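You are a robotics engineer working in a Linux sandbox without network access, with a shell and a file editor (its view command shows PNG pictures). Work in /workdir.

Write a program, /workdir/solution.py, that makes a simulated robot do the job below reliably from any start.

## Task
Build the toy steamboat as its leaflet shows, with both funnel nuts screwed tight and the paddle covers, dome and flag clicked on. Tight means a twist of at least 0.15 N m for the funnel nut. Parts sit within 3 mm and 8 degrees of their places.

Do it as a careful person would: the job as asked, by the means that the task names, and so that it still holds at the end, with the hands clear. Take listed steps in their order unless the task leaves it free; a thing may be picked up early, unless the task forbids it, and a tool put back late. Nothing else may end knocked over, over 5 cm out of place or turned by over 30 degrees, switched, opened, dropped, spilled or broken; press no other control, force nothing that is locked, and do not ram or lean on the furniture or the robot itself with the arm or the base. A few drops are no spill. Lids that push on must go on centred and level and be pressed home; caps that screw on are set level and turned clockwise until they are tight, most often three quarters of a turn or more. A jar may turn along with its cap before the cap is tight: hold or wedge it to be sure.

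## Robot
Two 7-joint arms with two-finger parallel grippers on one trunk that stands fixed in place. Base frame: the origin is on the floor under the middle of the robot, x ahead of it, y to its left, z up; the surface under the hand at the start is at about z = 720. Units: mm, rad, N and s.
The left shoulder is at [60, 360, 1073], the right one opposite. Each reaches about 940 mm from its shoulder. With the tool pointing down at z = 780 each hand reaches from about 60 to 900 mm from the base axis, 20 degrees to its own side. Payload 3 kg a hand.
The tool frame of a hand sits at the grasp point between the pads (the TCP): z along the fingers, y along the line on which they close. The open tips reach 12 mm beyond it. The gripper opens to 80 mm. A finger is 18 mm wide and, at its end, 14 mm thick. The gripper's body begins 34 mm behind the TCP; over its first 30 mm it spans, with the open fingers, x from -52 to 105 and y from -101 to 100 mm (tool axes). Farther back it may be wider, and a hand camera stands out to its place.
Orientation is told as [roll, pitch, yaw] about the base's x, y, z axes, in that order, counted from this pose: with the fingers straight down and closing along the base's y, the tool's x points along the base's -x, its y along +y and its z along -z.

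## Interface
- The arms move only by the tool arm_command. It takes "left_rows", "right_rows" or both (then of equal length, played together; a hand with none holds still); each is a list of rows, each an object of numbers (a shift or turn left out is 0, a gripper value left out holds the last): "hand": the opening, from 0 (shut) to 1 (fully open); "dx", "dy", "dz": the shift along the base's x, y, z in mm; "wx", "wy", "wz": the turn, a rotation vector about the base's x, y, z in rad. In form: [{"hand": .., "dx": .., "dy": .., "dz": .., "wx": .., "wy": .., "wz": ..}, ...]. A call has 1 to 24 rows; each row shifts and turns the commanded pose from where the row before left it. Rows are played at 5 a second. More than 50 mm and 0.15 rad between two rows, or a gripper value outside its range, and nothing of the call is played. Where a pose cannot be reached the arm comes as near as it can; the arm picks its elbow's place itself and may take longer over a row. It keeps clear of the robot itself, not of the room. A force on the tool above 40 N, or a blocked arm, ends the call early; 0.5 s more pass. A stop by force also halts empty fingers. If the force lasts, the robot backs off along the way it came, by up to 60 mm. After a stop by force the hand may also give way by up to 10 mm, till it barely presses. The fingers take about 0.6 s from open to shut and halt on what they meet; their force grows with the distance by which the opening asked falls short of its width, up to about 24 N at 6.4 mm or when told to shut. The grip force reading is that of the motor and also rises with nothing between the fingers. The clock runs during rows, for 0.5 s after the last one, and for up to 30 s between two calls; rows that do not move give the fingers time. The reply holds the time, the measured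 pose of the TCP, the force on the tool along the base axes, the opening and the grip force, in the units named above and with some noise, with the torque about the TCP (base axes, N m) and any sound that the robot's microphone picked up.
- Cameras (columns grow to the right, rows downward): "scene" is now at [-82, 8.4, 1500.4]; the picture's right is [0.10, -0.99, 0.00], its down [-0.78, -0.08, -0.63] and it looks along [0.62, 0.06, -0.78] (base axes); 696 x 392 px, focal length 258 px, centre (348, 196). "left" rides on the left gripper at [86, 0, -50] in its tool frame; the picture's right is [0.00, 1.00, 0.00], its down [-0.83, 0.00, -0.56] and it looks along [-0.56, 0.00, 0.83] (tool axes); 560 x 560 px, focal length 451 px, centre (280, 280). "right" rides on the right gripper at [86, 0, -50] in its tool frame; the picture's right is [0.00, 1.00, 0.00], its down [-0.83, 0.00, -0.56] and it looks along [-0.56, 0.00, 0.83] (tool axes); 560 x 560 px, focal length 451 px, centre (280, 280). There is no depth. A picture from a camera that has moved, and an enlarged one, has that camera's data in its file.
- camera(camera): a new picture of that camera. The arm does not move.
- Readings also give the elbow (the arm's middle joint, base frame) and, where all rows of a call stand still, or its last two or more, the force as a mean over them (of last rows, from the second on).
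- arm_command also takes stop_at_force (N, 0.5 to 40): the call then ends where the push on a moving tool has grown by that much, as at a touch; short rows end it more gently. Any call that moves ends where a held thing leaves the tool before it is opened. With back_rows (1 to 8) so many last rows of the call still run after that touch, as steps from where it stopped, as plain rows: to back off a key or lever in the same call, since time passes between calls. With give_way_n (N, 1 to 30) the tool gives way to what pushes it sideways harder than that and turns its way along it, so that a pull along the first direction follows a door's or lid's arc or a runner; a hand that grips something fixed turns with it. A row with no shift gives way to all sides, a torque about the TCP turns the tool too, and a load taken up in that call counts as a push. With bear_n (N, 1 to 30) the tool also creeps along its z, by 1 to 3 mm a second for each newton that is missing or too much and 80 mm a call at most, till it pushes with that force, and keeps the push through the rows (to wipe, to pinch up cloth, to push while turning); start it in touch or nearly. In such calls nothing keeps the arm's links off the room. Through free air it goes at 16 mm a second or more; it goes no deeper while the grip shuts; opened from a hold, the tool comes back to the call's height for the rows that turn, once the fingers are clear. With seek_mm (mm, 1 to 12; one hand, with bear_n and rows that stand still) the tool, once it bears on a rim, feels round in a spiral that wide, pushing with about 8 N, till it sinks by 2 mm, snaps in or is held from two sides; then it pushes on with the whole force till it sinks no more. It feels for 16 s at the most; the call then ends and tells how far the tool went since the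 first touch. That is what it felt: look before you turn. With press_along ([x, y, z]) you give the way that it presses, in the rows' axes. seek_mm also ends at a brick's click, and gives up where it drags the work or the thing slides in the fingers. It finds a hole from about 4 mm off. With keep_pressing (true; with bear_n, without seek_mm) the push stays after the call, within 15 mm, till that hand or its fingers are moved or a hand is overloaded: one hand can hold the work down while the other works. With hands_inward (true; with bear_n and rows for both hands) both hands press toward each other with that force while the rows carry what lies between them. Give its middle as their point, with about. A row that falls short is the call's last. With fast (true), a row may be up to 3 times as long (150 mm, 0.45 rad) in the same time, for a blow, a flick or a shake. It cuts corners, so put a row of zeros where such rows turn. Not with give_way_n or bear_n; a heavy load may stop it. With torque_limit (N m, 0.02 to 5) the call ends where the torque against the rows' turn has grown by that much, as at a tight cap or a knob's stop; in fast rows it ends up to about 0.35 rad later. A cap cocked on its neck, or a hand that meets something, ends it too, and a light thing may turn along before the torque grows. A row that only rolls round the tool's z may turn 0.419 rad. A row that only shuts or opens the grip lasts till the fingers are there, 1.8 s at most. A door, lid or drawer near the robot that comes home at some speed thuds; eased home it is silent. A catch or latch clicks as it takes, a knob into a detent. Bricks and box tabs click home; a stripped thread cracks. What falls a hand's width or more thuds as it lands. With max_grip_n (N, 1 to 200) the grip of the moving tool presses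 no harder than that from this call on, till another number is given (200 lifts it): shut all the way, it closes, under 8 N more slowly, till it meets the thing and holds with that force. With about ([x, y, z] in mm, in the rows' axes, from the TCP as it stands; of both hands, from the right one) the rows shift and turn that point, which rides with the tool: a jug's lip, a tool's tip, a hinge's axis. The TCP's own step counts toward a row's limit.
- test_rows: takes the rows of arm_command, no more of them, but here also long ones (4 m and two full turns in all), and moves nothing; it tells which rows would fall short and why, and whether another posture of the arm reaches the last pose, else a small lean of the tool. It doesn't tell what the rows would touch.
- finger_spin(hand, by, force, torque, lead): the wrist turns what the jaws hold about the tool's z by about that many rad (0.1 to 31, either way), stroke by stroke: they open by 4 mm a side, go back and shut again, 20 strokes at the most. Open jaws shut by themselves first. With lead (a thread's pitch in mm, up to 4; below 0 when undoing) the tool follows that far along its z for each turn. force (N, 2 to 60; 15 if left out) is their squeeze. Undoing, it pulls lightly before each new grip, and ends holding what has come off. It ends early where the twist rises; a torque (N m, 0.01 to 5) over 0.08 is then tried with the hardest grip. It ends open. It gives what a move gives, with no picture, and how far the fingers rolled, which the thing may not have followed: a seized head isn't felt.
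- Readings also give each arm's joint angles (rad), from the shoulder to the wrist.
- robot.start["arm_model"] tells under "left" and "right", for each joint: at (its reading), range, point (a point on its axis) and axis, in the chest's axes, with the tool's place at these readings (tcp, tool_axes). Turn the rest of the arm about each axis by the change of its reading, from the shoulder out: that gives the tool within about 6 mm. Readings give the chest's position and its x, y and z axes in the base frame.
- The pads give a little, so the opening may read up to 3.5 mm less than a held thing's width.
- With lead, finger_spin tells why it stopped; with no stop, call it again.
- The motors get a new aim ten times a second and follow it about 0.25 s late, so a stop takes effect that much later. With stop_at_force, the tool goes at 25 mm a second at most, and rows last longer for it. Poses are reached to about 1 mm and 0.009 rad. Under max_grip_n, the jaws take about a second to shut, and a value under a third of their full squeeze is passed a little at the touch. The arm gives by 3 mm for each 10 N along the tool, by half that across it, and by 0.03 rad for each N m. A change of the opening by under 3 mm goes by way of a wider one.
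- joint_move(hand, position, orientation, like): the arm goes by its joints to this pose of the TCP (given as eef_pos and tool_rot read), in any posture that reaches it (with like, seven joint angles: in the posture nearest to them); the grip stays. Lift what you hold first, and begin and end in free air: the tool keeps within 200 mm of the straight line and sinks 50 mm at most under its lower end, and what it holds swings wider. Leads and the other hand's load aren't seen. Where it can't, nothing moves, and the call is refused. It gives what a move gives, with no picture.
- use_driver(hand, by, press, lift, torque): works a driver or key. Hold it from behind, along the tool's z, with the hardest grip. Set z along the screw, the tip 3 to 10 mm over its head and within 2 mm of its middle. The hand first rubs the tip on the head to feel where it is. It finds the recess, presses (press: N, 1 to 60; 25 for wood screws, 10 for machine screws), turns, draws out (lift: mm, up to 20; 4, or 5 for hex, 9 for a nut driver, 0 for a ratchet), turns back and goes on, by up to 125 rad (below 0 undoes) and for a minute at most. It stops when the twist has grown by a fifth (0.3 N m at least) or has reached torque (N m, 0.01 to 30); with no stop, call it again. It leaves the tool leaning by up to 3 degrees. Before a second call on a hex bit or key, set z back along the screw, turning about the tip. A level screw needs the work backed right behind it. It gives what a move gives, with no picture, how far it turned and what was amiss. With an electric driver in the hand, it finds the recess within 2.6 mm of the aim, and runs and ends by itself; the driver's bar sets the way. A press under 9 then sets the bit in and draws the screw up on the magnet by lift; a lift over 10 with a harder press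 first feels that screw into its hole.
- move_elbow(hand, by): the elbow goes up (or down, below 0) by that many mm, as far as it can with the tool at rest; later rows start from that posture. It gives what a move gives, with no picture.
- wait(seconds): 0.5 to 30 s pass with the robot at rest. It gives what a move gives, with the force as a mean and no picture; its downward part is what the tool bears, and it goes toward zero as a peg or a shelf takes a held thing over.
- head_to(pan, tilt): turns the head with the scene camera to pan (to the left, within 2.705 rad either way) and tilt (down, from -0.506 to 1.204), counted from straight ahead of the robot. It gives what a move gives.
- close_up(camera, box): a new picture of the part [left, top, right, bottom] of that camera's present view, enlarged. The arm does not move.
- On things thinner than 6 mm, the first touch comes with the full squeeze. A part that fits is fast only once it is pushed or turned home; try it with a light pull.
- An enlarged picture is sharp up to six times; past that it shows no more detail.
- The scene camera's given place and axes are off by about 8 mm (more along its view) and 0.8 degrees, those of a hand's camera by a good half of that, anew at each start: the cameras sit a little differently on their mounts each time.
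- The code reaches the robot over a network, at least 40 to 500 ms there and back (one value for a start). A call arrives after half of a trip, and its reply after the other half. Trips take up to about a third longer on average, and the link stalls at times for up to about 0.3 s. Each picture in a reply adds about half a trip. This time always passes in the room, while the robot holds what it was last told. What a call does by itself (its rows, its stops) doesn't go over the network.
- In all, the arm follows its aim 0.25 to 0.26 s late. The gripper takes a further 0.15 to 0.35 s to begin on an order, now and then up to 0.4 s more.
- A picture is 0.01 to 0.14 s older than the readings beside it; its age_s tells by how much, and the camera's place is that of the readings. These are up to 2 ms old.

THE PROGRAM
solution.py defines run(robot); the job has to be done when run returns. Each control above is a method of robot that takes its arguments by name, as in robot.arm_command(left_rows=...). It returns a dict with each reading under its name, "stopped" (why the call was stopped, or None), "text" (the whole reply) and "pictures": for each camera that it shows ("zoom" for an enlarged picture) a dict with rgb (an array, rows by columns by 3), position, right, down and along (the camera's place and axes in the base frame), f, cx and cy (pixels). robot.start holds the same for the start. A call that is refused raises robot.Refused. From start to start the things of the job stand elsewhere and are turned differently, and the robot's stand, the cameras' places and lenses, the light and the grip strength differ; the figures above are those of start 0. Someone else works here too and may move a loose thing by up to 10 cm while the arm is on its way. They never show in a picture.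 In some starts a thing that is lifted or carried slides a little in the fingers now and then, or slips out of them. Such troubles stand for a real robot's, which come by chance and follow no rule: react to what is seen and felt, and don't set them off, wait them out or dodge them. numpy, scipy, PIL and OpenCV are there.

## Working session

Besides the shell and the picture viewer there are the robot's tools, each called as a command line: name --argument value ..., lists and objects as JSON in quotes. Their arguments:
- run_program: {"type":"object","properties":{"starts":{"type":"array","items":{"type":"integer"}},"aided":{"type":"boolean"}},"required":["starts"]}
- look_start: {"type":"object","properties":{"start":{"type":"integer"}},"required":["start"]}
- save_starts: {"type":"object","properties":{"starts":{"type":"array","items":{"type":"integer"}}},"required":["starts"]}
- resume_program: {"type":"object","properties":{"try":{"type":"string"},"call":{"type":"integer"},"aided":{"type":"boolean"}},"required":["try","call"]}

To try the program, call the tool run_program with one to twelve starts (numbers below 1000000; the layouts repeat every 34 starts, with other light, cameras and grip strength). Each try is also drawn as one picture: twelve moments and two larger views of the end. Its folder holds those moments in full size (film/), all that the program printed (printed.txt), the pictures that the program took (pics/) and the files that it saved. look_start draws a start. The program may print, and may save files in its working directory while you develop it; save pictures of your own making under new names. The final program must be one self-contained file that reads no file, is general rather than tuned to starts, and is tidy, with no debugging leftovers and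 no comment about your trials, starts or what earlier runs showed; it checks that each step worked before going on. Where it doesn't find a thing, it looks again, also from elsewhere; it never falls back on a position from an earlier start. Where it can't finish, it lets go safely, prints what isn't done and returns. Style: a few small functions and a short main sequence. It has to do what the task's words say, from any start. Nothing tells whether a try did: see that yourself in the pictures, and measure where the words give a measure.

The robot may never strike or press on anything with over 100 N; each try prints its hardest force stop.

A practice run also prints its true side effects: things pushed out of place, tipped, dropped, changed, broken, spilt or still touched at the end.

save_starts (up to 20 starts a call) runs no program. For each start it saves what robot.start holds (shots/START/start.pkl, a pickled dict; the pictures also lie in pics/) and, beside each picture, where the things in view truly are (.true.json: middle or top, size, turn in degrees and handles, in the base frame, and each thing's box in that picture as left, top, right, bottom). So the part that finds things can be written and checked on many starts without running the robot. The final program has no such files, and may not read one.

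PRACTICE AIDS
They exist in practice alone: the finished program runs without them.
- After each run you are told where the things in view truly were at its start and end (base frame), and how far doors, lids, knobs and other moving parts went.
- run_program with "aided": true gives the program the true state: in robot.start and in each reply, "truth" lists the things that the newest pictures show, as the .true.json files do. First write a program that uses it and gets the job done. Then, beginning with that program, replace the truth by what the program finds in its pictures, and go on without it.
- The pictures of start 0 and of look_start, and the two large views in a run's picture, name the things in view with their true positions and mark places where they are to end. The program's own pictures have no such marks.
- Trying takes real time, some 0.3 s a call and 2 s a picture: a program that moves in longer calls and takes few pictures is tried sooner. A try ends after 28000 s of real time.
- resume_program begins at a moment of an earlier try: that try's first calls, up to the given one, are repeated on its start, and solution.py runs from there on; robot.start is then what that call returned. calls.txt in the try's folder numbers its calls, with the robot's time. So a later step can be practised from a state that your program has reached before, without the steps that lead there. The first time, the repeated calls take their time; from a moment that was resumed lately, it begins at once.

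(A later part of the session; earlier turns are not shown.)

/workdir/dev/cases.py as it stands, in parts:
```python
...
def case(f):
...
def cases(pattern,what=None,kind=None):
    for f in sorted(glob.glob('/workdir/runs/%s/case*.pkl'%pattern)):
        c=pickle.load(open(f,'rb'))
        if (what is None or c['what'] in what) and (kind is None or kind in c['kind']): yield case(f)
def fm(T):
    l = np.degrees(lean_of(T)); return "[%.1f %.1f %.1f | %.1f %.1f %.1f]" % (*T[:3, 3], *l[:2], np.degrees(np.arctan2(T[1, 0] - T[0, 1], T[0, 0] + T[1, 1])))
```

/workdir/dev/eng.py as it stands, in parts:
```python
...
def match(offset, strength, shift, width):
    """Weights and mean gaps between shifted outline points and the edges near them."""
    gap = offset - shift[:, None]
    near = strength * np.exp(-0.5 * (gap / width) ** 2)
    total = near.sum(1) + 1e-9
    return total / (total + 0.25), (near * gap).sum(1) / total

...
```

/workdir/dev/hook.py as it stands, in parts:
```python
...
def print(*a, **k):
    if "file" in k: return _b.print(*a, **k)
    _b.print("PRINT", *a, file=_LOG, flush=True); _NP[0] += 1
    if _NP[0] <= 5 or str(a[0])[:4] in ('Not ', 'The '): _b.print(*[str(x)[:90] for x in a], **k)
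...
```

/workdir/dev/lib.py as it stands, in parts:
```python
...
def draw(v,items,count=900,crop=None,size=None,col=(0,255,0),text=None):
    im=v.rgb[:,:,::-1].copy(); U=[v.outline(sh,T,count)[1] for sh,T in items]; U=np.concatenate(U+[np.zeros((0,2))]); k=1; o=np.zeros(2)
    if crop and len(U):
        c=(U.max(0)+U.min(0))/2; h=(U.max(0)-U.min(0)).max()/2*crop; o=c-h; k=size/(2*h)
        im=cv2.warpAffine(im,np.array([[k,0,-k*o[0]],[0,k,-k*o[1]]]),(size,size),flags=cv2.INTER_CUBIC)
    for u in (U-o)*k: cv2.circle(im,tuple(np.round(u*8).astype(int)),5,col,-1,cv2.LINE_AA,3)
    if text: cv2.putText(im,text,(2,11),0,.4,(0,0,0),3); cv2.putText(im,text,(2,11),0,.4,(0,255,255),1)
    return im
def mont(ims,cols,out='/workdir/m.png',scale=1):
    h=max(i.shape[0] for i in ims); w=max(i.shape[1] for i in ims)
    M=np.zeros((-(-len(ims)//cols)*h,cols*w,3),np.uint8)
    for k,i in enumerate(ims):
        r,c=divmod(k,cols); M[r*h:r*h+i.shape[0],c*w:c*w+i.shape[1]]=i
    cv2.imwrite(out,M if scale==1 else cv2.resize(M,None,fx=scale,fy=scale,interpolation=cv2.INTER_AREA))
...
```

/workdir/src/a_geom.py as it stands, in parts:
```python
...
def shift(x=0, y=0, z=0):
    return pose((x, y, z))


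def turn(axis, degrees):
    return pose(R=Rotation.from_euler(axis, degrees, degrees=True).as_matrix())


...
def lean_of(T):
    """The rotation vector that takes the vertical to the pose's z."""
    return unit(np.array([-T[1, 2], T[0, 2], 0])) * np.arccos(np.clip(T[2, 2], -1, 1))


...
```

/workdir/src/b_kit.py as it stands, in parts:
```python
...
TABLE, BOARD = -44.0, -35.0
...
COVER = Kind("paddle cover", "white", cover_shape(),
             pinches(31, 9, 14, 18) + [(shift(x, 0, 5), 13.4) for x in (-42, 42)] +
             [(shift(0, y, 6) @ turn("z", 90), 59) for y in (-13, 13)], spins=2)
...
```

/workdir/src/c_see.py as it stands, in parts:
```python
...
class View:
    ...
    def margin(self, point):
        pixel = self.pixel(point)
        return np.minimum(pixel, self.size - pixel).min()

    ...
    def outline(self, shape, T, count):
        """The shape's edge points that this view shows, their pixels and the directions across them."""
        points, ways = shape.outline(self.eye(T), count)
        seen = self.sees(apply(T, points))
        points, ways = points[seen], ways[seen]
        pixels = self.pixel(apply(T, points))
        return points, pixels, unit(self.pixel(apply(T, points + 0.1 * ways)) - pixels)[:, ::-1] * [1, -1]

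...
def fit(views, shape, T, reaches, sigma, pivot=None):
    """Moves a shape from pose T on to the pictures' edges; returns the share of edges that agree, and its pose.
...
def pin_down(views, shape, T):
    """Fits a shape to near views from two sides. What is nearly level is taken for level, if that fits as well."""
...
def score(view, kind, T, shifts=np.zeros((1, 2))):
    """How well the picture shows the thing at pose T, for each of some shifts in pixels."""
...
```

```bash
cd /workdir; sed -n '/seat 4/,/survey 14/p' runs/019_start19/log.txt | cut -c1-250 | tail -22; echo; grep -B12 -A12 "askew" runs/019_start14/log.txt | cut -c1-230
```

```text
 hull 1.3 0.0 0.1 1.51
   #890 1894s l 6 part [-80.3 -2.3 51.5 | 0.1 -0.0 165] F[-0.1 -0.5  0.3] o32.9   
 in hand purple lifebuoy slip [-0.1 -0.1 -0.5 | -0.1 -0.8 -0] sup 0.47 sc 0.63 img 74
 hull 1.5 0.0 0.1 1.53
   #892 1897s l 4 part [-81.2 -3.2 38.9 | -0.1 0.1 165] F[-0.8 -0.4  0.4] o32.9 stop=5  
   #893 1898s l 1 part [-79.4 -2.1 39.0 | -0.2 -0.1 165] F[ 0.1 -0.3 -0.9] o32.9 stop=5  
   #894 1899s l 1 part [-79.7 -2.0 39.1 | -0.1 -0.4 165] F[-0.1 -0.4 -0.2] o32.9 stop=5  
   #895 1900s l 1 part [-80.0 -1.8 39.2 | -0.2 0.2 165] F[-0.1  0.2 -0.7] o32.9 stop=5  
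   #896 1901s l 1 part [-80.0 -1.8 39.5 | 0.3 0.1 165] F[ 0.6  0.5 -0.1] o32.9 stop=5  
   #897 1902s l 9 part [-80.8 -2.0 32.1 | 0.2 0.3 165] F[-1.8  1.3  1.2] o32.9 stop=5 q[ 0.9  0.7 -0.4  1.9  0.5  0.7  1.5] row 6 (left hand): TOUCH 
   #898 1904s l 6 part [-80.6 -2.1 32.1 | 0.2 0.3 165] F[-1.9  0.7 -0.2] o32.9 stop=5 row 3 (left hand): TOUCH 
   #899 1906s l 3 part [-81.0 -2.0 21.0 | -0.1 -0.6 165] F[-0.7  0.8  0.4] o32.8 bear=8 seek=3 row 3 (left hand): it sank and bears again, or is held from two sides; the commanded pose is now the measured one {'the left tool went since the first touc
   #900 1908s l 3 [-79.5 -2.2 37.2 | -0.4 -2.2 165] F[ 0.6  1.5 -0.5] o50.4   
   #901 1910s l 7 [-80.4 -2.4 58.2 | -0.4 -2.2 165] F[0.5 0.  0.3] o50.4 stop=6 q[ 0.9  0.7 -0.4  1.9  0.5  0.7  1.4]  
   #902 1911s l 2 [-83.1 -0.9 87.8 | -0.4 -2.2 165] F[-0.3 -0.2  0.3] o50.4   
   #905 1916s l 20 [-80.7 -3.4 100.5 | -0.2 0.0 45] F[-0.8  0.4  0.6] o50.4  q[ 0.6  0.5 -0.1  1.9  0.1  0.7 -0.4]  
 hull 1.7 -0.1 0.1 1.35
 INSPECT purple lifebuoy OK off [ 0.8 -0.   0.5] astray 0.35 sup 0.54 sc 0.65 0.76 img 75
   #908 1920s l 7 [-148.8 -130.0 221.3 | -0.2 0.0 45] F[ 0.  -0.   0.5] o50.4  q[ 0.6 -0.1 -0.2  2.4 -0.   0.8 -0.3]  
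   #909 1924s l joint_move [-604.2 -249.8 316.4 | 0.1 0.0 70] F[ 0.3 -0.2 -0.2] o50.4  q[-0.6 -0.5 -0.   2.5 -0.   1.1 -1. ]  
PRINT Not done: paddle cover
end cpu 550

   #166 282s l 9 [-225.6 -38.9 50.8 | -0.1 0.2 30] F[-0.9  0.8  0. ] o47.1  q[-0.3  0.5  0.5  2.2 -0.5  0.5 -0.5]  
   #169 285s l 11 [-226.6 -40.6 32.4 | 0.2 0.5 -30] F[-0.6 -0.5 -0.2] o47.1  q[-0.4  0.6  0.6  2.2 -0.7  0.6 -1.4]  
 refit paddle cover  [-227.2 -40.5 -34.9 | -0.0 -0.0 150] moved 0.5 sup 0.63 sc 0.57 0.44 img 13
 plan paddle cover seat  left take [-227.2 -40.5 -17.9 | -0.0 -0.0 -30] put [-0.0 -66.3 17.0 | 0.0 -0.0 0] w31 0.1s
   #172 289s l 4 [-226.7 -40.5 32.5 | -0.3 -0.0 -30] F[-0.1  0.3 -0.7] o47.1   
   #173 291s l 6 [-227.2 -41.0 11.9 | -0.3 -0.0 -30] F[-0.8 -0.1 -0.4] o47.1 stop=5  
   #174 293s l 8 [-226.8 -40.7 -17.9 | 0.2 0.0 -30] F[-0.2 -0.3  0.5] o47.1 stop=5 q[-0.4  0.7  0.6  2.1 -0.8  0.5 -1.3]  
   #175 295s l 3 [-226.9 -40.7 -17.7 | 0.2 0.0 -30] F[-0.1 -1.1  0.4] o30.7   
   #176 298s l 8 [-227.1 -40.8 17.2 | 0.2 0.0 -30] F[-0.1  0.2  0.1] o30.4 stop=7 q[-0.4  0.6  0.6  2.2 -0.7  0.5 -1.3]  
   #178 301s l 9 part [-0.4 -65.3 34.2 | 0.2 -0.2 -0] F[-0.5  0.2  0. ] o30.4  q[ 0.   0.7  0.6  1.9 -0.6  0.7 -0.6]  
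 in hand paddle cover slip [5.3 0.1 -13.7 | 0.2 7.2 -0] sup 0.32 sc 0.00 img 14
 hull -0.3 0.6 0.0 -0.04
PRINT the paddle cover sits askew in the fingers
   #180 305s l 8 part [3.8 -65.3 60.2 | 0.4 7.2 -0] F[ 0.1  0.8 -0.9] o30.4 stop=10 q[ 0.   0.6  0.7  1.9 -0.5  0.8 -0.6]  
   #182 308s l 8 part [-200.7 -30.5 -9.8 | 0.2 0.1 -0] F[ 0.3 -0.6 -0.5] o30.4  q[-0.4  0.7  0.6  2.1 -0.6  0.5 -1. ]  
   #183 311s l 24 part [-199.9 -30.2 -31.4 | 0.2 0.1 -0] F[ 1.   0.4 -0.6] o30.4 stop=4 q[-0.4  0.7  0.6  2.1 -0.6  0.4 -0.9] row 11 (left hand): TOUCH 
   #184 312s l 3 [-206.5 -29.5 -1.6 | -0.1 -7.0 0] F[ 0.2 -0.1  0.1] o46.8   
   #185 315s l 7 [-209.2 -29.1 18.1 | -0.1 -7.0 0] F[-0.4 -0.  -0.3] o46.8 stop=6 q[-0.4  0.7  0.6  2.1 -0.6  0.5 -1. ]  
   #186 316s l 2 [-213.7 -29.6 48.1 | -0.1 -7.0 0] F[ 0.7  0.3 -1.1] o46.8   
   #188 319s l 9 [-149.9 -130.9 220.6 | 0.2 -0.1 45] F[0.1 0.3 0.5] o46.8  q[-0.5 -0.1  0.9  2.4  0.1  0.8 -0.4]  
   #189 322s l joint_move [-603.9 -250.4 316.4 | 0.3 0.0 70] F[-0.4  0.5  0.4] o46.8  q[-0.7 -0.5  0.   2.5  0.   1.1 -1. ]  
survey 15: cabin 299 -231 t0; roof 34 -217 t0; wheelhouse -129 -149 t0; cover -205 -28 t0; dome 400 -42 t0; funnel -295 -199 t0; funnel 167 -266 t91; duck 328 46 t0; nut 425 -142 t0; nut -63 -264 t0; mast 286 51 t0; orange 312 101
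 plan paddle cover seat  left take [-205.1 -28.8 -17.9 | -0.1 0.1 0] put [-0.3 -65.4 17.0 | 0.0 -0.0 -0] w31 0.1s
   #199 341s l 15 [-204.5 -26.7 49.4 | -0.4 0.4 60] F[-0.5 -0.   0.1] o46.8  q[-0.1  0.5  0.3  2.1 -0.3  0.6 -0. ]  
   #202 345s l 11 [-205.1 -28.9 30.9 | -0.1 0.4 -0] F[ 0.7 -0.1 -0.5] o46.8  q[-0.3  0.6  0.5  2.1 -0.6  0.6 -0.9]  
--
 refit funnel nut  [424.5 -140.5 -44.5 | -0.0 0.0 7] moved 2.0 sup 0.63 sc 0.91 0.85 img 34
 plan funnel nut seat  right take [424.5 -140.5 -29.5 | -0.0 0.0 105] put [28.1 -1.0 83.1 | 0.0 0.0 105] w30 0.0s
   #402 823s r 4 [425.0 -140.6 21.3 | 0.1 -0.0 105] F[ 0.2 -0.   0.2] o45.2   
   #403 825s r 6 [424.3 -140.1 0.8 | 0.1 -0.0 105] F[-0.7  0.2 -0.4] o45.2 stop=5  
   #404 827s r 8 [424.7 -140.0 -29.3 | 0.1 -0.0 105] F[-0.5  0.2  0.1] o45.2 stop=5 q[-0.1  0.5 -0.   2.5  0.1  0.1 -0.5]  
   #405 828s r 1 [424.7 -140.0 -29.2 | 0.1 -0.0 105] F[-0.   0.  -0.2] o45.2 stop=5  
   #406 829s r 1 [424.7 -141.0 -30.4 | 0.1 -0.0 105] F[-0.3 -0.2  0.9] o45.2 stop=5  
   #407 831s r 3 [424.7 -140.9 -30.4 | 0.1 -0.0 105] F[-0.6 -0.6  0. ] o29.2   
   #408 833s r 7 [424.2 -140.5 4.3 | 0.1 -0.0 105] F[-0.4 -0.5 -0.4] o29.2 stop=7 q[-0.1  0.4 -0.1  2.6  0.1  0.2 -0.5]  
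   #410 837s r 13 part [27.7 -0.5 98.3 | -0.1 -0.1 105] F[-0.9 -0.3  0.7] o29.2  q[ 0.5  0.6  0.   1.8 -0.   0.8  0.3]  
 in hand funnel nut slip [1.9 0.8 -1.8 | 0.0 0.5 -0] sup 0.63 sc 0.54 img 35
 hull -1.3 -0.2 0.0 -0.50
PRINT the funnel nut sits askew in the fingers
   #412 840s r 2 part [26.3 1.0 103.8 | -0.7 -0.2 105] F[ 0.4 -0.5  0.4] o29.2 stop=10  
   #414 844s r 10 part [-199.7 -30.0 -10.4 | 0.4 0.2 120] F[ 0.3 -0.5 -0.1] o29.2  q[ 0.7  1.1  0.1  1.1 -0.1  0.9  0.3]  
   #415 847s r 20 part [-200.0 -29.4 -35.3 | 0.3 0.2 120] F[0.1 0.4 0.4] o29.2 stop=4 q[ 0.8  1.2  0.1  1.  -0.1  0.9  0.3] row 12 (right hand): TOUCH 
   #416 849s r 3 [-198.0 -31.2 -20.0 | 0.9 0.5 120] F[-0.3  1.  -0.2] o46.3   
   #417 851s r 7 [-198.4 -31.8 0.8 | 1.0 0.5 120] F[ 0.5 -0.3 -0.6] o46.3 stop=6 q[ 0.7  1.1  0.1  1.1 -0.1  0.9  0.3]  
   #418 852s r 2 [-198.1 -32.1 31.7 | 1.0 0.5 120] F[-0.7  0.3  0.1] o46.3   
   #420 856s r 12 [151.0 -131.3 219.1 | 0.1 -0.2 135] F[-0.4 -0.2 -0.3] o46.3  q[ 0.3 -0.1  0.1  2.4  0.   0.8 -0.3]  
   #421 858s r joint_move [596.9 -247.8 315.1 | 0.2 -0.1 110] F[ 0.1 -0.5 -0. ] o46.3  q[-0.6 -0.5 -0.   2.5 -0.   1.1 -1. ]  
survey 36: wheelhouse -129 -149 t0; dome 400 -42 t0; duck 328 46 t0; nut -198 -30 t0; mast 286 52 t0; orange 312 102 t23; white  142 -117 t0; purple 226 -21 t0; flag 7 -133 t0 MISSING []
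 plan funnel nut seat  left take [-198.3 -30.8 -20.4 | 0.3 0.1 75] put [27.7 -0.5 83.1 | 0.0 0.0 75] w30 0.1s
   #431 880s l 15 [-197.1 -30.3 46.8 | -0.2 0.5 15] F[-0.   0.3  0. ] o45.6  q[-0.   0.5  0.3  2.1 -0.3  0.5 -0.8]  
   #434 884s l 11 [-197.6 -31.2 30.0 | 0.3 0.2 75] F[-0.6  1.   0. ] o45.6  q[ 0.2  0.5  0.1  2.2 -0.2  0.5  0.1]  
```

```bash
cd /workdir; cat > /tmp/t4.py <<'P'
exec(open('/workdir/dev/cases.py').read())
ims=[]
T=shift(-280,-95,TABLE)@turn('z',144+90)
for f in ('019_start19/case014','019_start19/case016'):
    c=case('/workdir/runs/%s.pkl'%f); vs=[v for v in c['views'] if v.margin(T[:3,3])>10]
    ims+=[draw(v,[(COVER.shape,T)],count=100,crop=2.5,size=300) for v in vs]
    print([('%.2f'%score(v,COVER,T)[0]) for v in vs])
for f in ('019_start13/case047','019_start13/case048'):
    c=case('/workdir/runs/%s.pkl'%f)
    ims+=[draw(v,[(c['kind'].shape,c['T'] if c['out'] is None else c['out'])],count=100,crop=5,size=300) for v in c['views']]
mont(ims,4)
P
OMP_NUM_THREADS=1 python /tmp/t4.py
```

```text
['0.03']
['0.08', '0.05']
```

View /workdir/m.png

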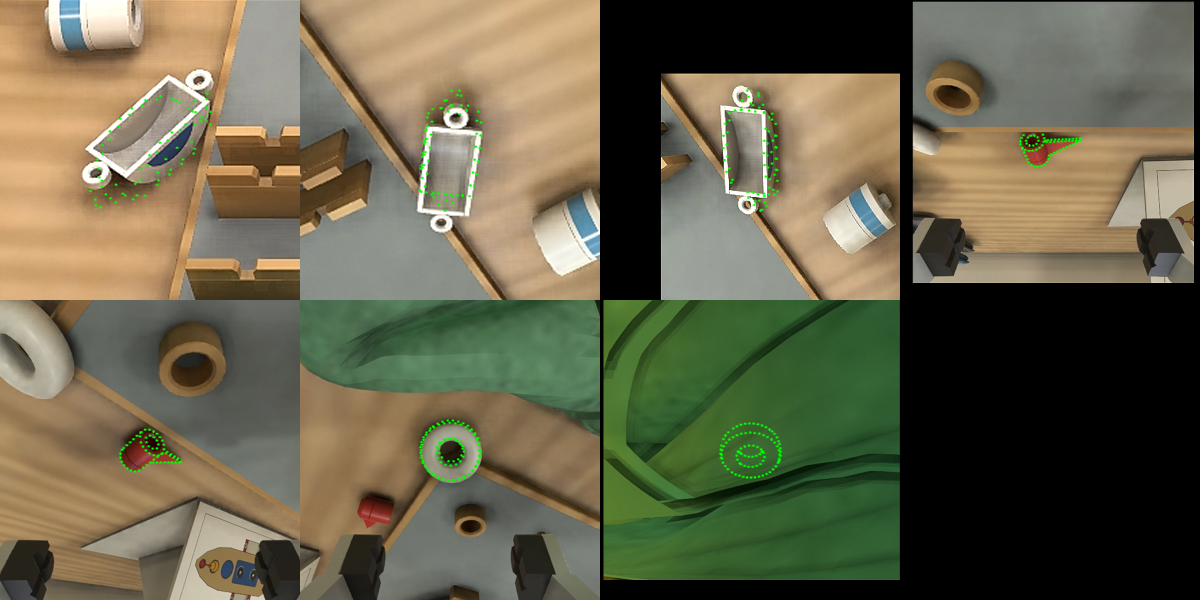

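```bash
cd /workdir; grep -B10 -A8 "askew" runs/019_start19/log.txt | cut -c1-200; echo; grep -B7 -A5 "white lifebuoy LOST" runs/019_start13/log.txt | cut -c1-200; echo; grep -B9 -A4 "met something" runs/019_start0/log.txt | cut -c1-200; echo; grep -B12 -A12 "could not be picked" runs/019_start18/log.txt | cut -c1-200
```

```text
 plan paddle cover seat  left take [-387.5 -124.3 -27.7 | -2.1 -24.9 -5] put [-45.7 -65.4 16.3 | 0.0 -25.0 0] w13 0.3s
   #174 268s l 4 [-408.7 -122.2 18.5 | -2.3 -25.1 -5] F[ 0.6 -0.8  0.2] o29.5   
   #175 270s l 6 [-399.8 -122.4 -1.0 | -2.1 -24.9 -5] F[-0.2  0.4  0.6] o29.5 stop=5  
   #176 271s l 1 [-400.2 -122.4 -0.8 | -2.2 -24.9 -5] F[ 0.2  0.  -0.8] o29.5 stop=5  
   #177 271s l 1 [-400.3 -122.3 -0.7 | -2.2 -24.9 -5] F[ 0.1  0.5 -0.1] o29.5 stop=5  
   #178 272s l 1 [-400.3 -122.3 -0.7 | -2.2 -24.9 -5] F[-0.5 -1.5  0.1] o29.5 stop=5  
   #179 273s l 1 [-399.1 -123.4 -0.7 | -2.2 -24.9 -5] F[-0.1  0.  -0.2] o29.5 stop=5  
   #180 275s l 8 [-387.9 -124.5 -28.7 | -2.2 -24.9 -5] F[0.1 0.4 0.4] o29.5 stop=5 q[-1.1  0.8  0.8  2.4 -0.4  0.4 -1.7]  
   #181 277s l 3 [-388.1 -124.7 -28.7 | -2.1 -24.9 -5] F[ 1.1  0.  -0.5] o10.6   
   #182 279s l 7 [-389.3 -124.5 6.7 | -2.2 -24.9 -5] F[-1.1 -0.1  0.5] o10.5 stop=7 q[-1.2  0.7  0.9  2.5 -0.3  0.4 -1.7]  
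PRINT the paddle cover sits askew in the fingers
   #183 281s l 9 part [-342.6 -126.6 31.6 | -0.1 0.0 -5] F[-0.5 -0.1  0.2] o10.6 stop=10 q[-1.3  0.6  1.   2.5 -0.3  0.5 -1.7]  
   #185 283s l 7 part [-296.8 -85.2 27.7 | 0.3 2.1 -3] F[ 2.3  1.3 -1.3] o0.0  q[-1.1  0.6  0.9  2.4 -0.3  0.5 -1.6] row 4 (left hand): the held thing left the tool; the commanded pose is now the meas
PRINT the left arm did not arrive: stopped in row 4 (left hand): the held thing left the tool; the commanded pose is now the measured one
PRINT the paddle cover slipped out of the fingers
   #187 286s l 11 [-152.5 -133.8 218.7 | 0.3 0.5 46] F[-0.5 -0.   0.2] o0.0  q[-0.9 -0.3  1.3  2.4  0.3  0.9 -0.6]  
   #188 289s l joint_move [-604.1 -250.0 315.9 | 0.3 0.2 70] F[ 1.5 -0.6 -0.2] o0.0  q[-0.7 -0.5  0.   2.5  0.   1.1 -1. ]  
survey 14: cabin 30 -133 t0; roof 35 -217 t0; wheelhouse -328 -14 t89; dome 218 -209 t0; funnel 124 -265 t0; funnel -93 -159 t0; duck 364 -1 t85; nut 332 -123 t28; nut -68 -245 t0; mast 286 52 t0; ora
PRINT the paddle cover is not in sight

 plan flag aside  NONE 0.1s
 plan flag aside ['white lifebuoy'] NONE 0.1s
 plan flag aside ['purple lifebuoy'] NONE 0.1s
 plan flag aside ['orange lifebuoy'] NONE 0.1s
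 plan white lifebuoy aside  right take [330.6 94.3 -25.5 | -15.5 18.9 -141] put [240.0 -90.0 -21.6 | -0.0 0.0 150] w35 1.6s
   #507 1064s r 15 [326.0 92.1 41.2 | -0.0 -0.1 -150] F[ 0.3  0.5 -0.2] o51.0  q[-0.5  1.   0.7  1.5 -0.7  0.9 -1.7]  
   #510 1066s r 8 [346.0 107.5 20.5 | -15.4 19.0 -141] F[-0.3  0.9 -1.2] o51.0  q[-0.5  1.3  0.8  0.9 -0.5  1.4 -2.2]  
 refit white lifebuoy LOST [326.2 90.8 -37.8 | -15.5 18.9 174] moved 0.0 sup 0.13 sc 0.32 0.00 img 48
PRINT the white lifebuoy is no longer where it was
   #512 1071s r 9 [346.9 108.0 60.5 | -15.4 19.0 -141] F[ 0.8 -0.3  0.2] o51.0 stop=10 q[-0.5  1.3  0.8  0.9 -0.5  1.4 -2.1]  
   #514 1075s r 16 [149.8 -130.5 217.9 | 0.3 -0.2 135] F[ 0.1  0.8 -0.4] o51.0  q[-0.6  0.1  1.   2.2 -0.1  0.8 -0.3]  
   #515 1077s r joint_move [595.1 -299.4 315.9 | 0.1 -0.1 110] F[ 0.2 -1.1  1.1] o51.0  q[-0.7 -0.5  0.   2.5  0.   1.1 -1. ]  
survey 49: orange 238 -260 t25; white  328 92 t25; purple 134 -131 t0; flag 243 110 t87 MISSING []

== seat 5 cabin after call 175 cpu 58
 plan cabin seat  left take [65.3 -132.4 -5.7 | -1.2 40.0 2] put [35.8 0.5 29.1 | -0.1 40.0 0] w52 2.6s
   #178 270s l 11 [32.0 -133.8 52.3 | 0.1 -0.0 -0] F[ 0.2 -0.4  0.2] o67.6  q[ 0.2  0.4  0.4  2.3 -0.3  0.5 -0.8]  
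   #181 273s l 9 [97.8 -131.8 31.9 | -1.5 40.1 2] F[ 0.1 -0.2  0.8] o67.6  q[ 0.7  0.8  0.2  1.6 -0.6  1.4 -0.4]  
 refit cabin  [29.5 -133.1 -35.6 | 0.0 -0.0 2] moved 1.1 sup 0.37 sc 0.84 0.03 img 16
 plan cabin seat  left take [64.6 -131.9 -5.9 | -1.4 40.0 2] put [35.8 0.5 29.1 | -0.1 40.0 0] w52 2.7s
   #184 281s l 4 [96.6 -130.9 32.1 | -1.5 40.1 2] F[ 0.3  0.1 -0.6] o67.6   
   #185 282s l 5 [83.7 -131.4 17.5 | -1.5 40.1 2] F[-0.6 -0.1 -0.1] o67.6 stop=5  
   #186 284s l 8 [74.9 -131.3 7.3 | -1.6 40.1 2] F[-0.7  0.3  1.2] o67.6 stop=5 q[ 0.7  0.8  0.2  1.7 -0.6  1.3 -0.4] row 5 (left hand): TOUCH 
PRINT the hand met something on its way to the cabin
   #187 286s l 8 [75.6 -132.4 48.0 | -1.4 40.1 2] F[ 0.1 -0.2 -0.2] o67.6 stop=10 q[ 0.7  0.7  0.2  1.7 -0.6  1.3 -0.4]  
   #189 289s l 13 [-149.1 -131.3 220.1 | 0.3 -0.0 45] F[0.1 0.2 0.3] o67.6  q[ 0.3 -0.2 -0.   2.5  0.   0.8 -0.5]  
   #190 292s l joint_move [-505.7 -246.0 316.2 | 0.0 -0.0 70] F[-0.6 -0.2  0.2] o67.6  q[-0.6 -0.5  0.   2.5  0.   1.1 -1. ]  
survey 17: cabin 98 -145 t0; roof 34 -217 t0; wheelhouse -189 -269 t16; dome 280 -204 t0; funnel -361 -234 t0; funnel -55 -267 t0; duck 287 162 t0; nut 222 -255 t32; nut -91 -149 t0; mast 286 51 t0; o

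   #264 446s l 11 [-124.1 -115.7 56.2 | -0.1 0.3 -0] F[0.7 0.2 0.3] o40.2  q[ 0.   0.3  0.3  2.4 -0.3  0.4 -1. ]  
   #267 450s l 11 [-125.3 -116.5 42.4 | 0.2 0.0 60] F[ 0.2  1.1 -1.2] o40.2  q[ 0.2  0.4  0.1  2.4 -0.1  0.4 -0. ]  
 refit funnel  [-126.6 -116.0 -35.4 | -0.0 0.0 173] moved 1.0 sup 0.37 sc 0.73 0.00 img 22
 plan funnel seat  left take [-126.6 -116.0 -7.0 | -0.0 0.0 60] put [-30.1 -1.4 63.2 | -0.0 -0.0 60] w24 0.1s
   #270 455s l 4 [-126.3 -116.4 42.6 | 0.2 0.0 60] F[-0.2 -0.5 -0.5] o40.2   
   #271 457s l 5 [-127.3 -116.8 23.6 | 0.1 0.1 60] F[ 0.5 -0.4  0.5] o40.2 stop=5  
   #272 458s l 1 [-127.4 -116.8 23.7 | 0.2 0.0 60] F[ 0.2  0.4 -0.6] o40.2 stop=5  
   #273 459s l 1 [-126.3 -115.6 22.8 | -0.3 -0.0 60] F[-1.   0.3  0.5] o40.2 stop=5  
   #274 461s l 8 [-127.6 -115.8 -7.2 | -0.2 0.0 60] F[ 0.2  0.2 -0.1] o40.2 stop=5 q[ 0.3  0.5  0.1  2.4 -0.2  0.3 -0. ]  
   #275 462s l 1 [-126.3 -115.8 -7.1 | -0.2 0.0 60] F[-0.6  0.1  0.5] o40.2 stop=5  
   #276 464s l 3 [-126.3 -115.8 -7.1 | -0.2 0.0 60] F[ 0.3 -0.4  0.7] o0.2   
   #277 466s l 3 [-126.3 -115.8 -7.1 | -0.2 0.0 60] F[ 0.3 -0.1 -0.6] o40.1   
PRINT the funnel could not be picked up
   #278 468s l 8 [-127.1 -116.2 33.2 | -0.2 0.0 60] F[ 0.9 -0.  -0. ] o40.1 stop=10 q[ 0.2  0.4  0.1  2.4 -0.1  0.4 -0. ]  
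   #280 471s l 7 [-149.5 -131.9 220.8 | 0.1 -0.1 45] F[-1.4  0.1 -0.9] o40.1  q[ 0.1 -0.1  0.2  2.5  0.   0.8 -0.5]  
   #281 474s l joint_move [-554.2 -247.0 316.3 | -0.3 0.0 70] F[-0.5  0.   0. ] o40.1  q[-0.6 -0.5  0.   2.5  0.   1.1 -1. ]  
survey 23: wheelhouse -184 -22 t0; dome 407 -170 t0; funnel -322 -237 t0; funnel -199 -88 t0; duck 310 -68 t0; nut 140 -268 t0; nut -58 -211 t0; mast 286 51 t0; orange 265 -140 t0; white  372 -86 t0; 
 plan funnel seat  left take [-199.5 -88.5 -7.0 | -0.1 0.2 75] put [-30.1 -1.4 63.2 | -0.0 -0.0 75] w24 0.1s
   #291 499s l 14 [-196.8 -87.3 55.1 | 0.0 -0.1 15] F[-0.6  0.1 -0.5] o40.1  q[-0.1  0.3  0.3  2.4 -0.3  0.4 -0.9]  
   #294 503s l 11 [-199.0 -88.9 43.3 | 0.1 0.5 75] F[0.8 0.5 0.3] o40.1  q[ 0.1  0.4  0.1  2.4 -0.1  0.4  0.1]  
 refit funnel  [-199.6 -87.8 -35.4 | -0.0 0.0 -5] moved 0.9 sup 0.70 sc 0.68 0.38 img 24
 plan funnel seat  left take [-199.6 -87.8 -7.0 | -0.0 0.0 75] put [-30.1 -1.4 63.2 | -0.0 -0.0 75] w24 0.1s
   #297 506s l 4 [-199.5 -87.9 43.4 | 0.1 -0.1 75] F[-0.6 -0.3  1.3] o40.1   
   #298 508s l 6 [-199.7 -87.7 23.3 | 0.0 -0.1 75] F[ 0.7 -0.2  0.2] o40.1 stop=5  
   #299 510s l 8 [-200.1 -87.5 -7.3 | 0.0 -0.1 75] F[-0.6 -0.  -0.5] o40.1 stop=5 q[ 0.1  0.5  0.1  2.4 -0.1  0.3  0.1]  
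```

```bash
cd /workdir; python - <<'P'
import re,glob,numpy as np,collections
D=collections.defaultdict(list)
for f in glob.glob('runs/019*/log.txt'):
    for l in open(f):
        m=re.match(r' in hand (.*) slip \[(\S+) (\S+) (\S+) \| (\S+) (\S+) (\S+)\] sup (\S+)',l)
        if m: D[m[1].split()[-1]].append([float(x) for x in m.groups()[1:]])
np.set_printoptions(precision=1,suppress=True,linewidth=200)
for k,v in D.items():
    v=np.array(v); print(k,len(v),'med',np.median(v,0)[[0,1,2,4]],'x',np.sort(v[:,0])[[0,1,-2,-1]],'z',np.sort(v[:,2])[[0,1,-2,-1]],'pitch',np.sort(v[:,4])[[0,-1]],'sup %.2f'%v[:,6].min())
D=collections.defaultdict(list)
for f in glob.glob('runs/019*/log.txt'):
    for l in open(f):
        m=re.match(r' INSPECT (.*) OK off \[\s*(\S+)\s+(\S+)\s+(\S+)\s*\] astray (\S+) sup (\S+)',l)
        if m: D[m[1].split()[-1]].append([float(x) for x in m.groups()[1:]])
for k,v in D.items():
    v=np.array(v); print(k,len(v),'med',np.median(v,0)[:3],'astray max %.2f'%v[:,3].max(),'sup min %.2f'%v[:,4].min())
P
grep -c "seek=" runs/019*/log.txt
```

```text
ballast 6 med [ 0.2  0.2 -0.9 -1.2] x [-2.4 -1.1  0.7  1. ] z [-1.2 -1.1 -0.4  0.2] pitch [-1.5 -0.4] sup 0.58
wheel 12 med [0.9 0.2 0.4 0. ] x [-0.5 -0.2  1.6  1.7] z [0.  0.1 1.3 1.3] pitch [ 0. -0.] sup 0.61
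cover 12 med [-0.1  0.1 -0.1  0.2] x [-0.8 -0.4  0.4  5.3] z [-13.7  -1.    0.2   0.6] pitch [-0.8  7.2] sup 0.32
cabin 6 med [ 0.3  0.1 -0.5 -0.1] x [-0.3 -0.1  0.6  1.2] z [-1.  -0.8 -0.4 -0.2] pitch [-0.5  0. ] sup 0.65
roof 6 med [-0.1 -0.1  0.2 -0.1] x [-0.5 -0.4  0.2  0.2] z [-0.8  0.   0.2  0.2] pitch [-0.5  0.1] sup 0.73
funnel 12 med [-0.3  0.  -0.3  0.5] x [-2.2 -0.6  0.9  1.1] z [-1.6 -1.5  0.5  1.7] pitch [0.4 1. ] sup 0.65
nut 13 med [ 0.3  0.1 -0.9  0.4] x [-0.6 -0.5  1.5  1.9] z [-1.8 -1.8  0.1  1.8] pitch [0.1 1.2] sup 0.61
wheelhouse 6 med [ 0.2  0.1 -0.2  0. ] x [-0.2 -0.1  0.4  1.1] z [-0.8 -0.5 -0.   0.2] pitch [-0.6  1. ] sup 0.53
duck 6 med [-0.2  0.1  0.3 -0.2] x [-0.6 -0.6  0.2  0.9] z [0.2 0.3 1.  1.2] pitch [-0.6 -0. ] sup 0.62
mast 6 med [ 1.7 -0.1 -1.2  0.3] x [-0.2  1.   2.6  2.6] z [-1.6 -1.4 -0.9 -0. ] pitch [-0.5  1.3] sup 0.62
dome 6 med [ 0.4 -0.2 -0.8  1.9] x [-0.9  0.2  0.8  1. ] z [-0.9 -0.9 -0.6  1.3] pitch [1.4 2.3] sup 0.58
flag 5 med [ 1.   0.  -0.5 -0.1] x [0.2 0.8 1.3 1.5] z [-0.6 -0.6 -0.1  0.4] pitch [-0.6  1.9] sup 0.55
lifebuoy 21 med [ 0.4  0.  -0.6 -0.7] x [-0.9 -0.7  1.2  1.8] z [-2.6 -1.8  0.9  1.4] pitch [-1.2  1.3] sup 0.44
ballast 6 med [-0.1 -0.3  0.5] astray max 0.38 sup min 0.53
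wheel 12 med [-0.5  0.   0.3] astray max 0.69 sup min 0.52
cover 11 med [0.1 0.  0.5] astray max 3.15 sup min 0.21
cabin 6 med [0.3 0.2 0.5] astray max 0.50 sup min 0.61
roof 6 med [-0.1  0.1  0.9] astray max 0.65 sup min 0.59
funnel 12 med [0.3 0.2 0.9] astray max 0.60 sup min 0.63
nut 12 med [ 0.1 -0.1  0.9] astray max 0.64 sup min 0.56
wheelhouse 6 med [0.2 0.1 0.4] astray max 0.47 sup min 0.49
duck 10 med [ 0.1 -0.1  1.2] astray max 0.83 sup min 0.50
mast 6 med [ 0.2 -0.3  0.8] astray max 0.55 sup min 0.52
dome 10 med [-0.1 -0.4  0.2] astray max 0.44 sup min 0.52
flag 9 med [0.4 0.  0.8] astray max 0.52 sup min 0.50
lifebuoy 22 med [0.4 0.1 0.3] astray max 2.35 sup min 0.40
runs/019_start0/log.txt:1
runs/019_start13/log.txt:0
runs/019_start14/log.txt:0
runs/019_start18/log.txt:1
runs/019_start19/log.txt:1
runs/019_start6/log.txt:1
```

```bash
cd /workdir
cat > /tmp/t3.py <<'P'
exec(open('/workdir/dev/cases.py').read())
import sys
R=[]
for c in cases(sys.argv[1],['locate']):
    vs,k=c['views'],c['kind']; U=c['T'] if c['out'] is None else c['out']
    U=pin_down(vs,k.shape,U)[1]
    s=[fit([v],k.shape,U,(.5,),[.1]*3+[.001]*3)[0] for v in vs]; sc=[score(v,k,U)[0] for v in vs]; n=[len(v.outline(k.shape,U,200)[0]) for v in vs]
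    if min(s)<.4: print(c['run'],c['n'],k.name,'LOST' if c['out'] is None else '',np.round(s,2),np.round(sc,2),n)
P
cat > /tmp/t5.py <<'P'
exec(open('/workdir/dev/cases.py').read())
import collections
D=collections.defaultdict(list)
for c in cases('019_*',['grasp']):
    v,k,hand,grasp=c['views'][0],c['kind'],c['hand'],c['grasp']
    s1,T=fit([v],k.shape,hand@inv(grasp),(2,1.2,.8,.5,.3),(.2,.3,.2,.003,.004,.05 if k.spins==1 else .003),grasp)
    s2=fit([v],k.shape,hand@inv(c['out']),(.3,),[.1]*3+[.001]*3)[0]
    d=inv(hand)@T@grasp; d0=inv(c['out'])@grasp
    D[k.name.split()[-1]].append([*d[:3,3],np.degrees(lean_of(d)[1]),s2-s1])
    if s2-s1>.03: print(c['run'][4:],c['n'],k.name,fm(d),'loose',fm(d0),'%.2f %.2f'%(s1,s2))
for k,v in D.items(): print(k,np.mean(v,0),np.std(v,0))
P
export OMP_NUM_THREADS=1; (python /tmp/t3.py '01[79]_*' > /tmp/o1.txt &  python /tmp/t5.py > /tmp/o2.txt; wait); cat /tmp/o1.txt /tmp/o2.txt; grep "^survey 0" runs/019_start13/log.txt | grep -o "flag.*"
```

```text
017_start0 40 duck  [0.05 0.66] [0.   0.84] [141, 138]
017_start0 50 orange lifebuoy  [0.28 0.4 ] [0.74 0.73] [152, 146]
017_start14 12 paddle wheel  [0.34 0.62] [0.54 0.85] [151, 174]
017_start6 0 ballast  [0.44 0.34] [0.41 0.22] [200, 200]
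017_start6 21 paddle cover LOST [0.44 0.35] [0. 0.] [155, 141]
017_start6 36 funnel LOST [0.19 0.22] [0.44 0.4 ] [170, 168]
019_start0 16 cabin  [0.74 0.01] [0.84 0.03] [164, 174]
019_start13 48 white lifebuoy LOST [0.51 0.04] [0.38 0.  ] [197, 189]
019_start13 51 white lifebuoy  [0.48 0.04] [0.66 0.  ] [197, 184]
019_start13 69 flag  [0.35 0.51] [0.37 0.6 ] [135, 123]
019_start18 22 funnel  [0.73 0.01] [0.73 0.  ] [171, 168]
019_start19 20 paddle cover LOST [0.38 0.2 ] [0.31 0.04] [139, 109]
019_start19 24 paddle cover  [0.28 0.36] [0.4 0. ] [134, 110]
019_start19 26 paddle cover LOST [0.23 0.18] [0.12 0.08] [138, 111]
019_start6 1 ballast  [0.28 0.45] [0.18 0.48] [200, 200]
019_start6 14 paddle cover  [0.43 0.33] [0. 0.] [154, 139]
start0 2 ballast [-0.6 -0.0 -0.6 | 0.0 0.2 -0.0] loose [-2.4 -0.2 0.2 | -0.5 -0.4 -0.0] 0.35 0.49
start0 5 paddle wheel [0.2 -0.3 0.6 | -0.1 -0.1 0.0] loose [-0.1 -0.3 1.0 | -0.2 0.0 -0.0] 0.47 0.50
start0 8 paddle wheel [0.4 -0.2 0.7 | -0.0 -0.2 0.0] loose [0.2 -0.2 1.3 | -0.1 -0.0 0.1] 0.50 0.56
start0 11 paddle cover [-0.4 -0.4 -0.1 | -0.1 0.1 0.1] loose [-0.8 -0.3 0.2 | -0.4 -0.8 0.1] 0.52 0.55
start0 31 funnel nut [-0.2 -0.4 -0.2 | 0.1 0.1 0.0] loose [-0.5 -0.4 0.1 | 0.6 0.4 0.0] 0.57 0.61
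start0 34 funnel nut [-0.3 -0.3 -1.0 | -0.0 0.2 0.0] loose [0.4 -0.3 -1.5 | -0.3 0.1 0.0] 0.51 0.58
start0 37 wheelhouse [0.2 -0.3 0.1 | -0.2 -0.0 -0.0] loose [1.1 0.1 -0.2 | -1.0 1.0 -0.0] 0.41 0.57
start0 43 mast [0.1 0.2 -0.1 | 0.0 -0.1 0.0] loose [1.5 0.1 -0.9 | 0.2 0.3 -0.0] 0.57 0.60
start0 46 dome [-0.1 -0.2 -0.0 | 0.0 0.1 -0.0] loose [0.2 -0.2 -0.6 | 0.0 1.5 -0.0] 0.49 0.57
start0 55 white lifebuoy [0.1 0.1 0.1 | 0.0 0.0 -0.0] loose [-0.1 0.1 0.3 | 0.2 1.3 -0.0] 0.41 0.44
start13 2 ballast [0.0 0.4 -0.2 | -0.0 -0.2 0.0] loose [0.7 0.5 -0.9 | 0.1 -1.2 0.0] 0.51 0.60
start13 5 paddle wheel [0.0 0.3 -0.0 | -0.0 -0.0 -0.0] loose [1.4 0.3 0.1 | -0.0 0.0 -0.1] 0.55 0.60
start13 8 paddle wheel [0.1 0.3 0.1 | 0.0 -0.1 -0.0] loose [1.6 0.3 0.2 | -0.0 0.0 -0.1] 0.53 0.60
start13 11 paddle cover [0.1 0.3 -0.2 | 0.0 0.0 -0.0] loose [0.4 0.3 -0.5 | 0.2 -0.3 -0.1] 0.55 0.59
start13 14 paddle cover [-0.1 0.5 -0.6 | 0.0 0.1 -0.0] loose [0.2 0.5 -1.0 | 0.1 0.3 -0.2] 0.52 0.59
start13 24 funnel [-0.2 0.1 -0.4 | 0.0 -0.2 0.0] loose [1.1 0.2 -1.6 | 0.1 0.5 0.0] 0.49 0.64
start13 27 funnel [-0.2 0.4 -0.5 | 0.0 -0.1 0.0] loose [0.9 0.4 -1.5 | 0.3 0.6 -0.0] 0.52 0.63
start13 30 funnel nut [0.2 0.5 0.0 | -0.0 0.2 -0.0] loose [1.1 0.5 -0.5 | 0.0 0.5 0.0] 0.50 0.57
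start13 33 funnel nut [0.1 0.3 -0.3 | 0.0 0.3 -0.0] loose [1.5 0.3 -1.3 | 0.1 0.3 -0.0] 0.44 0.58
start13 42 mast [0.2 -0.1 -0.1 | 0.2 -0.4 0.0] loose [2.6 -0.2 -1.6 | 0.3 0.4 0.0] 0.54 0.65
start13 45 dome [-0.2 0.0 -0.1 | 0.0 0.1 0.0] loose [0.2 -0.0 -0.9 | 0.4 1.7 0.0] 0.43 0.52
start13 77 orange lifebuoy [-0.4 0.0 -0.6 | 0.0 0.1 -0.0] loose [0.6 0.2 -1.8 | 0.8 -1.0 0.0] 0.34 0.46
start13 80 white lifebuoy [0.4 0.0 0.6 | -0.0 0.0 0.0] loose [-0.1 -0.0 1.4 | -0.2 -0.6 -0.0] 0.36 0.42
start13 83 purple lifebuoy [-0.5 0.0 -0.8 | 0.0 0.1 -0.0] loose [0.3 0.1 -1.8 | -0.1 -1.2 0.0] 0.38 0.48
start14 2 ballast [0.0 0.3 -0.1 | 0.0 -0.1 0.0] loose [1.0 0.1 -1.0 | -0.1 -1.2 -0.0] 0.50 0.58
start14 8 paddle wheel [0.3 0.4 0.8 | 0.0 -0.1 -0.0] loose [-0.2 0.3 1.3 | -0.0 0.0 -0.1] 0.45 0.49
start14 14 paddle cover [-0.1 0.8 0.0 | 0.0 0.0 -0.1] loose [5.3 0.1 -13.7 | 0.2 7.2 -0.3] 0.07 0.25
start14 20 cabin [0.1 0.6 -0.6 | 0.0 0.1 -0.1] loose [0.5 0.5 -1.0 | 0.1 -0.0 -0.0] 0.57 0.63
start14 26 funnel [0.0 -0.4 0.3 | -0.1 0.0 0.0] loose [-2.2 -0.2 1.7 | 0.0 0.5 -0.0] 0.48 0.59
start14 29 funnel [-0.2 0.0 0.2 | 0.0 0.3 -0.0] loose [-0.6 0.0 0.5 | -0.1 0.5 -0.0] 0.62 0.65
start14 32 funnel nut [-0.8 -0.2 -1.6 | -0.0 0.3 0.0] loose [-0.6 -0.2 -1.8 | -0.1 0.3 -0.0] 0.55 0.59
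start14 35 funnel nut [-0.0 0.9 -0.5 | 0.0 0.3 0.0] loose [1.9 0.8 -1.8 | 0.0 0.5 -0.0] 0.39 0.60
start14 38 funnel nut [0.6 0.2 1.3 | -0.0 0.1 0.0] loose [-0.1 0.2 1.8 | 0.1 0.6 0.0] 0.49 0.53
start14 47 mast [-0.1 0.5 -0.2 | 0.1 -0.0 -0.0] loose [1.0 0.6 -1.1 | -0.0 0.3 0.0] 0.51 0.60
start14 50 dome [-0.2 0.7 -0.6 | 0.0 0.3 -0.0] loose [0.8 0.6 -0.9 | 0.2 2.2 -0.0] 0.42 0.57
start14 53 flag [0.1 0.6 -0.0 | 0.0 -0.0 -1.8] loose [1.0 0.6 -0.6 | 0.3 0.4 -1.0] 0.55 0.61
start14 57 orange lifebuoy [0.2 0.8 -0.0 | 0.0 -0.0 -0.0] loose [1.2 0.7 -0.8 | 0.1 -0.8 0.0] 0.45 0.50
start18 2 ballast [0.1 0.0 0.1 | -0.1 -0.2 0.0] loose [0.7 0.2 -0.4 | -0.0 -1.1 -0.0] 0.52 0.56
start18 14 paddle cover [-0.1 -0.0 -0.4 | 0.1 0.2 -0.1] loose [-0.1 -0.1 -0.5 | 0.5 0.4 -0.1] 0.58 0.62
start18 25 funnel [-0.3 0.4 0.0 | 0.1 0.3 0.0] loose [-0.6 0.4 0.2 | 0.1 0.6 -0.0] 0.65 0.68
start18 46 dome [-0.7 -0.3 -1.1 | -0.0 0.1 -0.0] loose [-0.9 -0.3 -0.6 | 0.3 2.3 -0.0] 0.44 0.54
start18 59 purple lifebuoy [-0.2 0.1 -0.3 | 0.0 -0.1 -0.0] loose [0.4 0.0 -0.8 | 0.3 -0.8 -0.0] 0.45 0.50
start19 2 ballast [-0.3 0.0 -0.6 | -0.1 0.1 -0.0] loose [-0.2 0.1 -1.2 | -0.1 -1.5 -0.0] 0.44 0.60
start19 5 paddle wheel [0.3 -0.1 0.2 | 0.1 -0.2 -0.0] loose [1.3 -0.1 0.6 | 0.2 -0.0 -0.1] 0.52 0.65
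start19 11 paddle cover [-0.0 -0.0 -0.5 | -0.0 0.1 0.0] loose [0.2 -0.0 -0.8 | -0.1 0.3 0.0] 0.59 0.63
start19 32 cabin [0.3 -0.1 -0.4 | 0.1 0.0 -0.0] loose [0.6 -0.2 -0.8 | 0.3 -0.1 -0.0] 0.59 0.64
start19 38 funnel [-0.4 0.1 -0.6 | 0.1 0.2 0.0] loose [-0.1 0.0 -0.8 | 0.4 1.0 0.0] 0.62 0.70
start19 41 funnel [-0.1 -0.2 -0.5 | -0.0 0.0 -0.0] loose [0.6 -0.3 -1.1 | 0.0 0.6 0.0] 0.57 0.64
start19 44 funnel nut [0.1 0.1 -0.2 | 0.0 0.2 -0.0] loose [1.1 0.1 -0.9 | -0.0 0.4 0.0] 0.53 0.60
start19 58 mast [0.2 -0.0 0.1 | 0.2 -0.2 -0.0] loose [1.9 -0.2 -1.3 | 0.5 0.5 0.0] 0.61 0.69
start19 61 dome [-0.2 0.2 -0.5 | 0.1 0.2 -0.0] loose [1.0 -0.1 -0.9 | 0.1 1.4 0.0] 0.41 0.51
start19 64 flag [0.3 -0.2 0.3 | 0.0 -0.1 -1.9] loose [1.3 -0.0 -0.5 | -0.2 -0.6 -1.3] 0.49 0.53
start19 70 white lifebuoy [-0.4 -0.0 -0.3 | 0.0 -0.2 -0.0] loose [-0.9 -0.0 -0.0 | 0.1 -0.4 0.0] 0.42 0.45
start19 73 purple lifebuoy [-0.4 0.1 -0.7 | -0.0 0.2 -0.0] loose [1.8 0.3 -2.6 | 0.3 -1.0 -0.0] 0.37 0.47
start6 3 ballast [-0.7 0.4 -1.0 | -0.1 0.1 0.0] loose [-1.1 0.3 -1.1 | 0.1 -1.2 0.0] 0.46 0.56
start6 9 paddle wheel [0.2 0.6 0.1 | 0.1 -0.1 -0.1] loose [1.7 0.5 0.4 | 0.3 -0.0 -0.1] 0.46 0.52
start6 18 cabin [0.7 0.3 0.2 | -0.0 -0.2 0.1] loose [1.2 0.1 -0.4 | -0.3 0.0 0.0] 0.53 0.61
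start6 27 funnel [-0.3 0.4 0.1 | 0.1 0.2 0.0] loose [-0.5 0.4 0.3 | 0.4 0.6 0.0] 0.58 0.63
start6 33 funnel nut [0.2 -0.2 0.1 | -0.0 0.4 0.0] loose [0.4 -0.2 0.1 | -0.1 1.2 0.0] 0.52 0.59
start6 36 wheelhouse [-0.1 -0.1 -0.4 | 0.0 -0.1 -0.0] loose [0.3 -0.1 -0.8 | -0.0 -0.0 0.0] 0.50 0.54
start6 42 mast [0.1 -0.3 -0.0 | 0.0 -0.1 0.0] loose [2.6 -0.6 -1.4 | 0.3 1.3 0.0] 0.50 0.62
start6 45 dome [0.6 -0.1 0.8 | 0.0 0.1 -0.0] loose [0.6 -0.3 1.3 | 0.6 2.1 -0.0] 0.35 0.50
start6 48 flag [0.6 -0.3 0.7 | 0.1 -0.1 0.1] loose [1.5 -0.3 0.4 | 0.2 1.9 -0.7] 0.42 0.52
start6 51 orange lifebuoy [-0.3 0.0 -0.6 | 0.0 0.0 -0.0] loose [0.7 -0.2 -1.4 | -0.1 -0.8 -0.0] 0.41 0.47
ballast [-0.23  0.17 -0.39 -0.01  0.1 ] [0.33 0.18 0.35 0.17 0.04]
wheel [ 0.23  0.12  0.36 -0.1   0.04] [0.26 0.29 0.29 0.12 0.03]
cover [-0.06  0.23 -0.1   0.05  0.04] [0.13 0.39 0.28 0.1  0.05]
cabin [ 0.11  0.1  -0.29 -0.1   0.04] [0.32 0.37 0.24 0.16 0.03]
roof [-0.12 -0.01 -0.02 -0.09  0.02] [0.23 0.43 0.26 0.19 0.01]
funnel [-0.19  0.   -0.18  0.13  0.06] [0.2  0.34 0.36 0.15 0.04]
nut [-0.11  0.13 -0.39  0.21  0.06] [0.35 0.35 0.65 0.08 0.05]
wheelhouse [ 0.01  0.02 -0.12 -0.05  0.03] [0.13 0.21 0.23 0.08 0.06]
duck [ 0.2   0.12  0.27 -0.01  0.02] [0.22 0.37 0.28 0.06 0.01]
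mast [ 0.08  0.08 -0.06 -0.16  0.07] [0.1  0.27 0.08 0.12 0.05]
dome [-0.12  0.06 -0.25  0.12  0.11] [0.38 0.31 0.59 0.08 0.03]
flag [ 0.2   0.04  0.16 -0.06  0.04] [0.21 0.34 0.29 0.03 0.04]
lifebuoy [-0.07  0.05 -0.14  0.01  0.04] [0.27 0.26 0.39 0.1  0.03]
flag 243 110 t87; ballast 397 -17 t0 MISSING []
```

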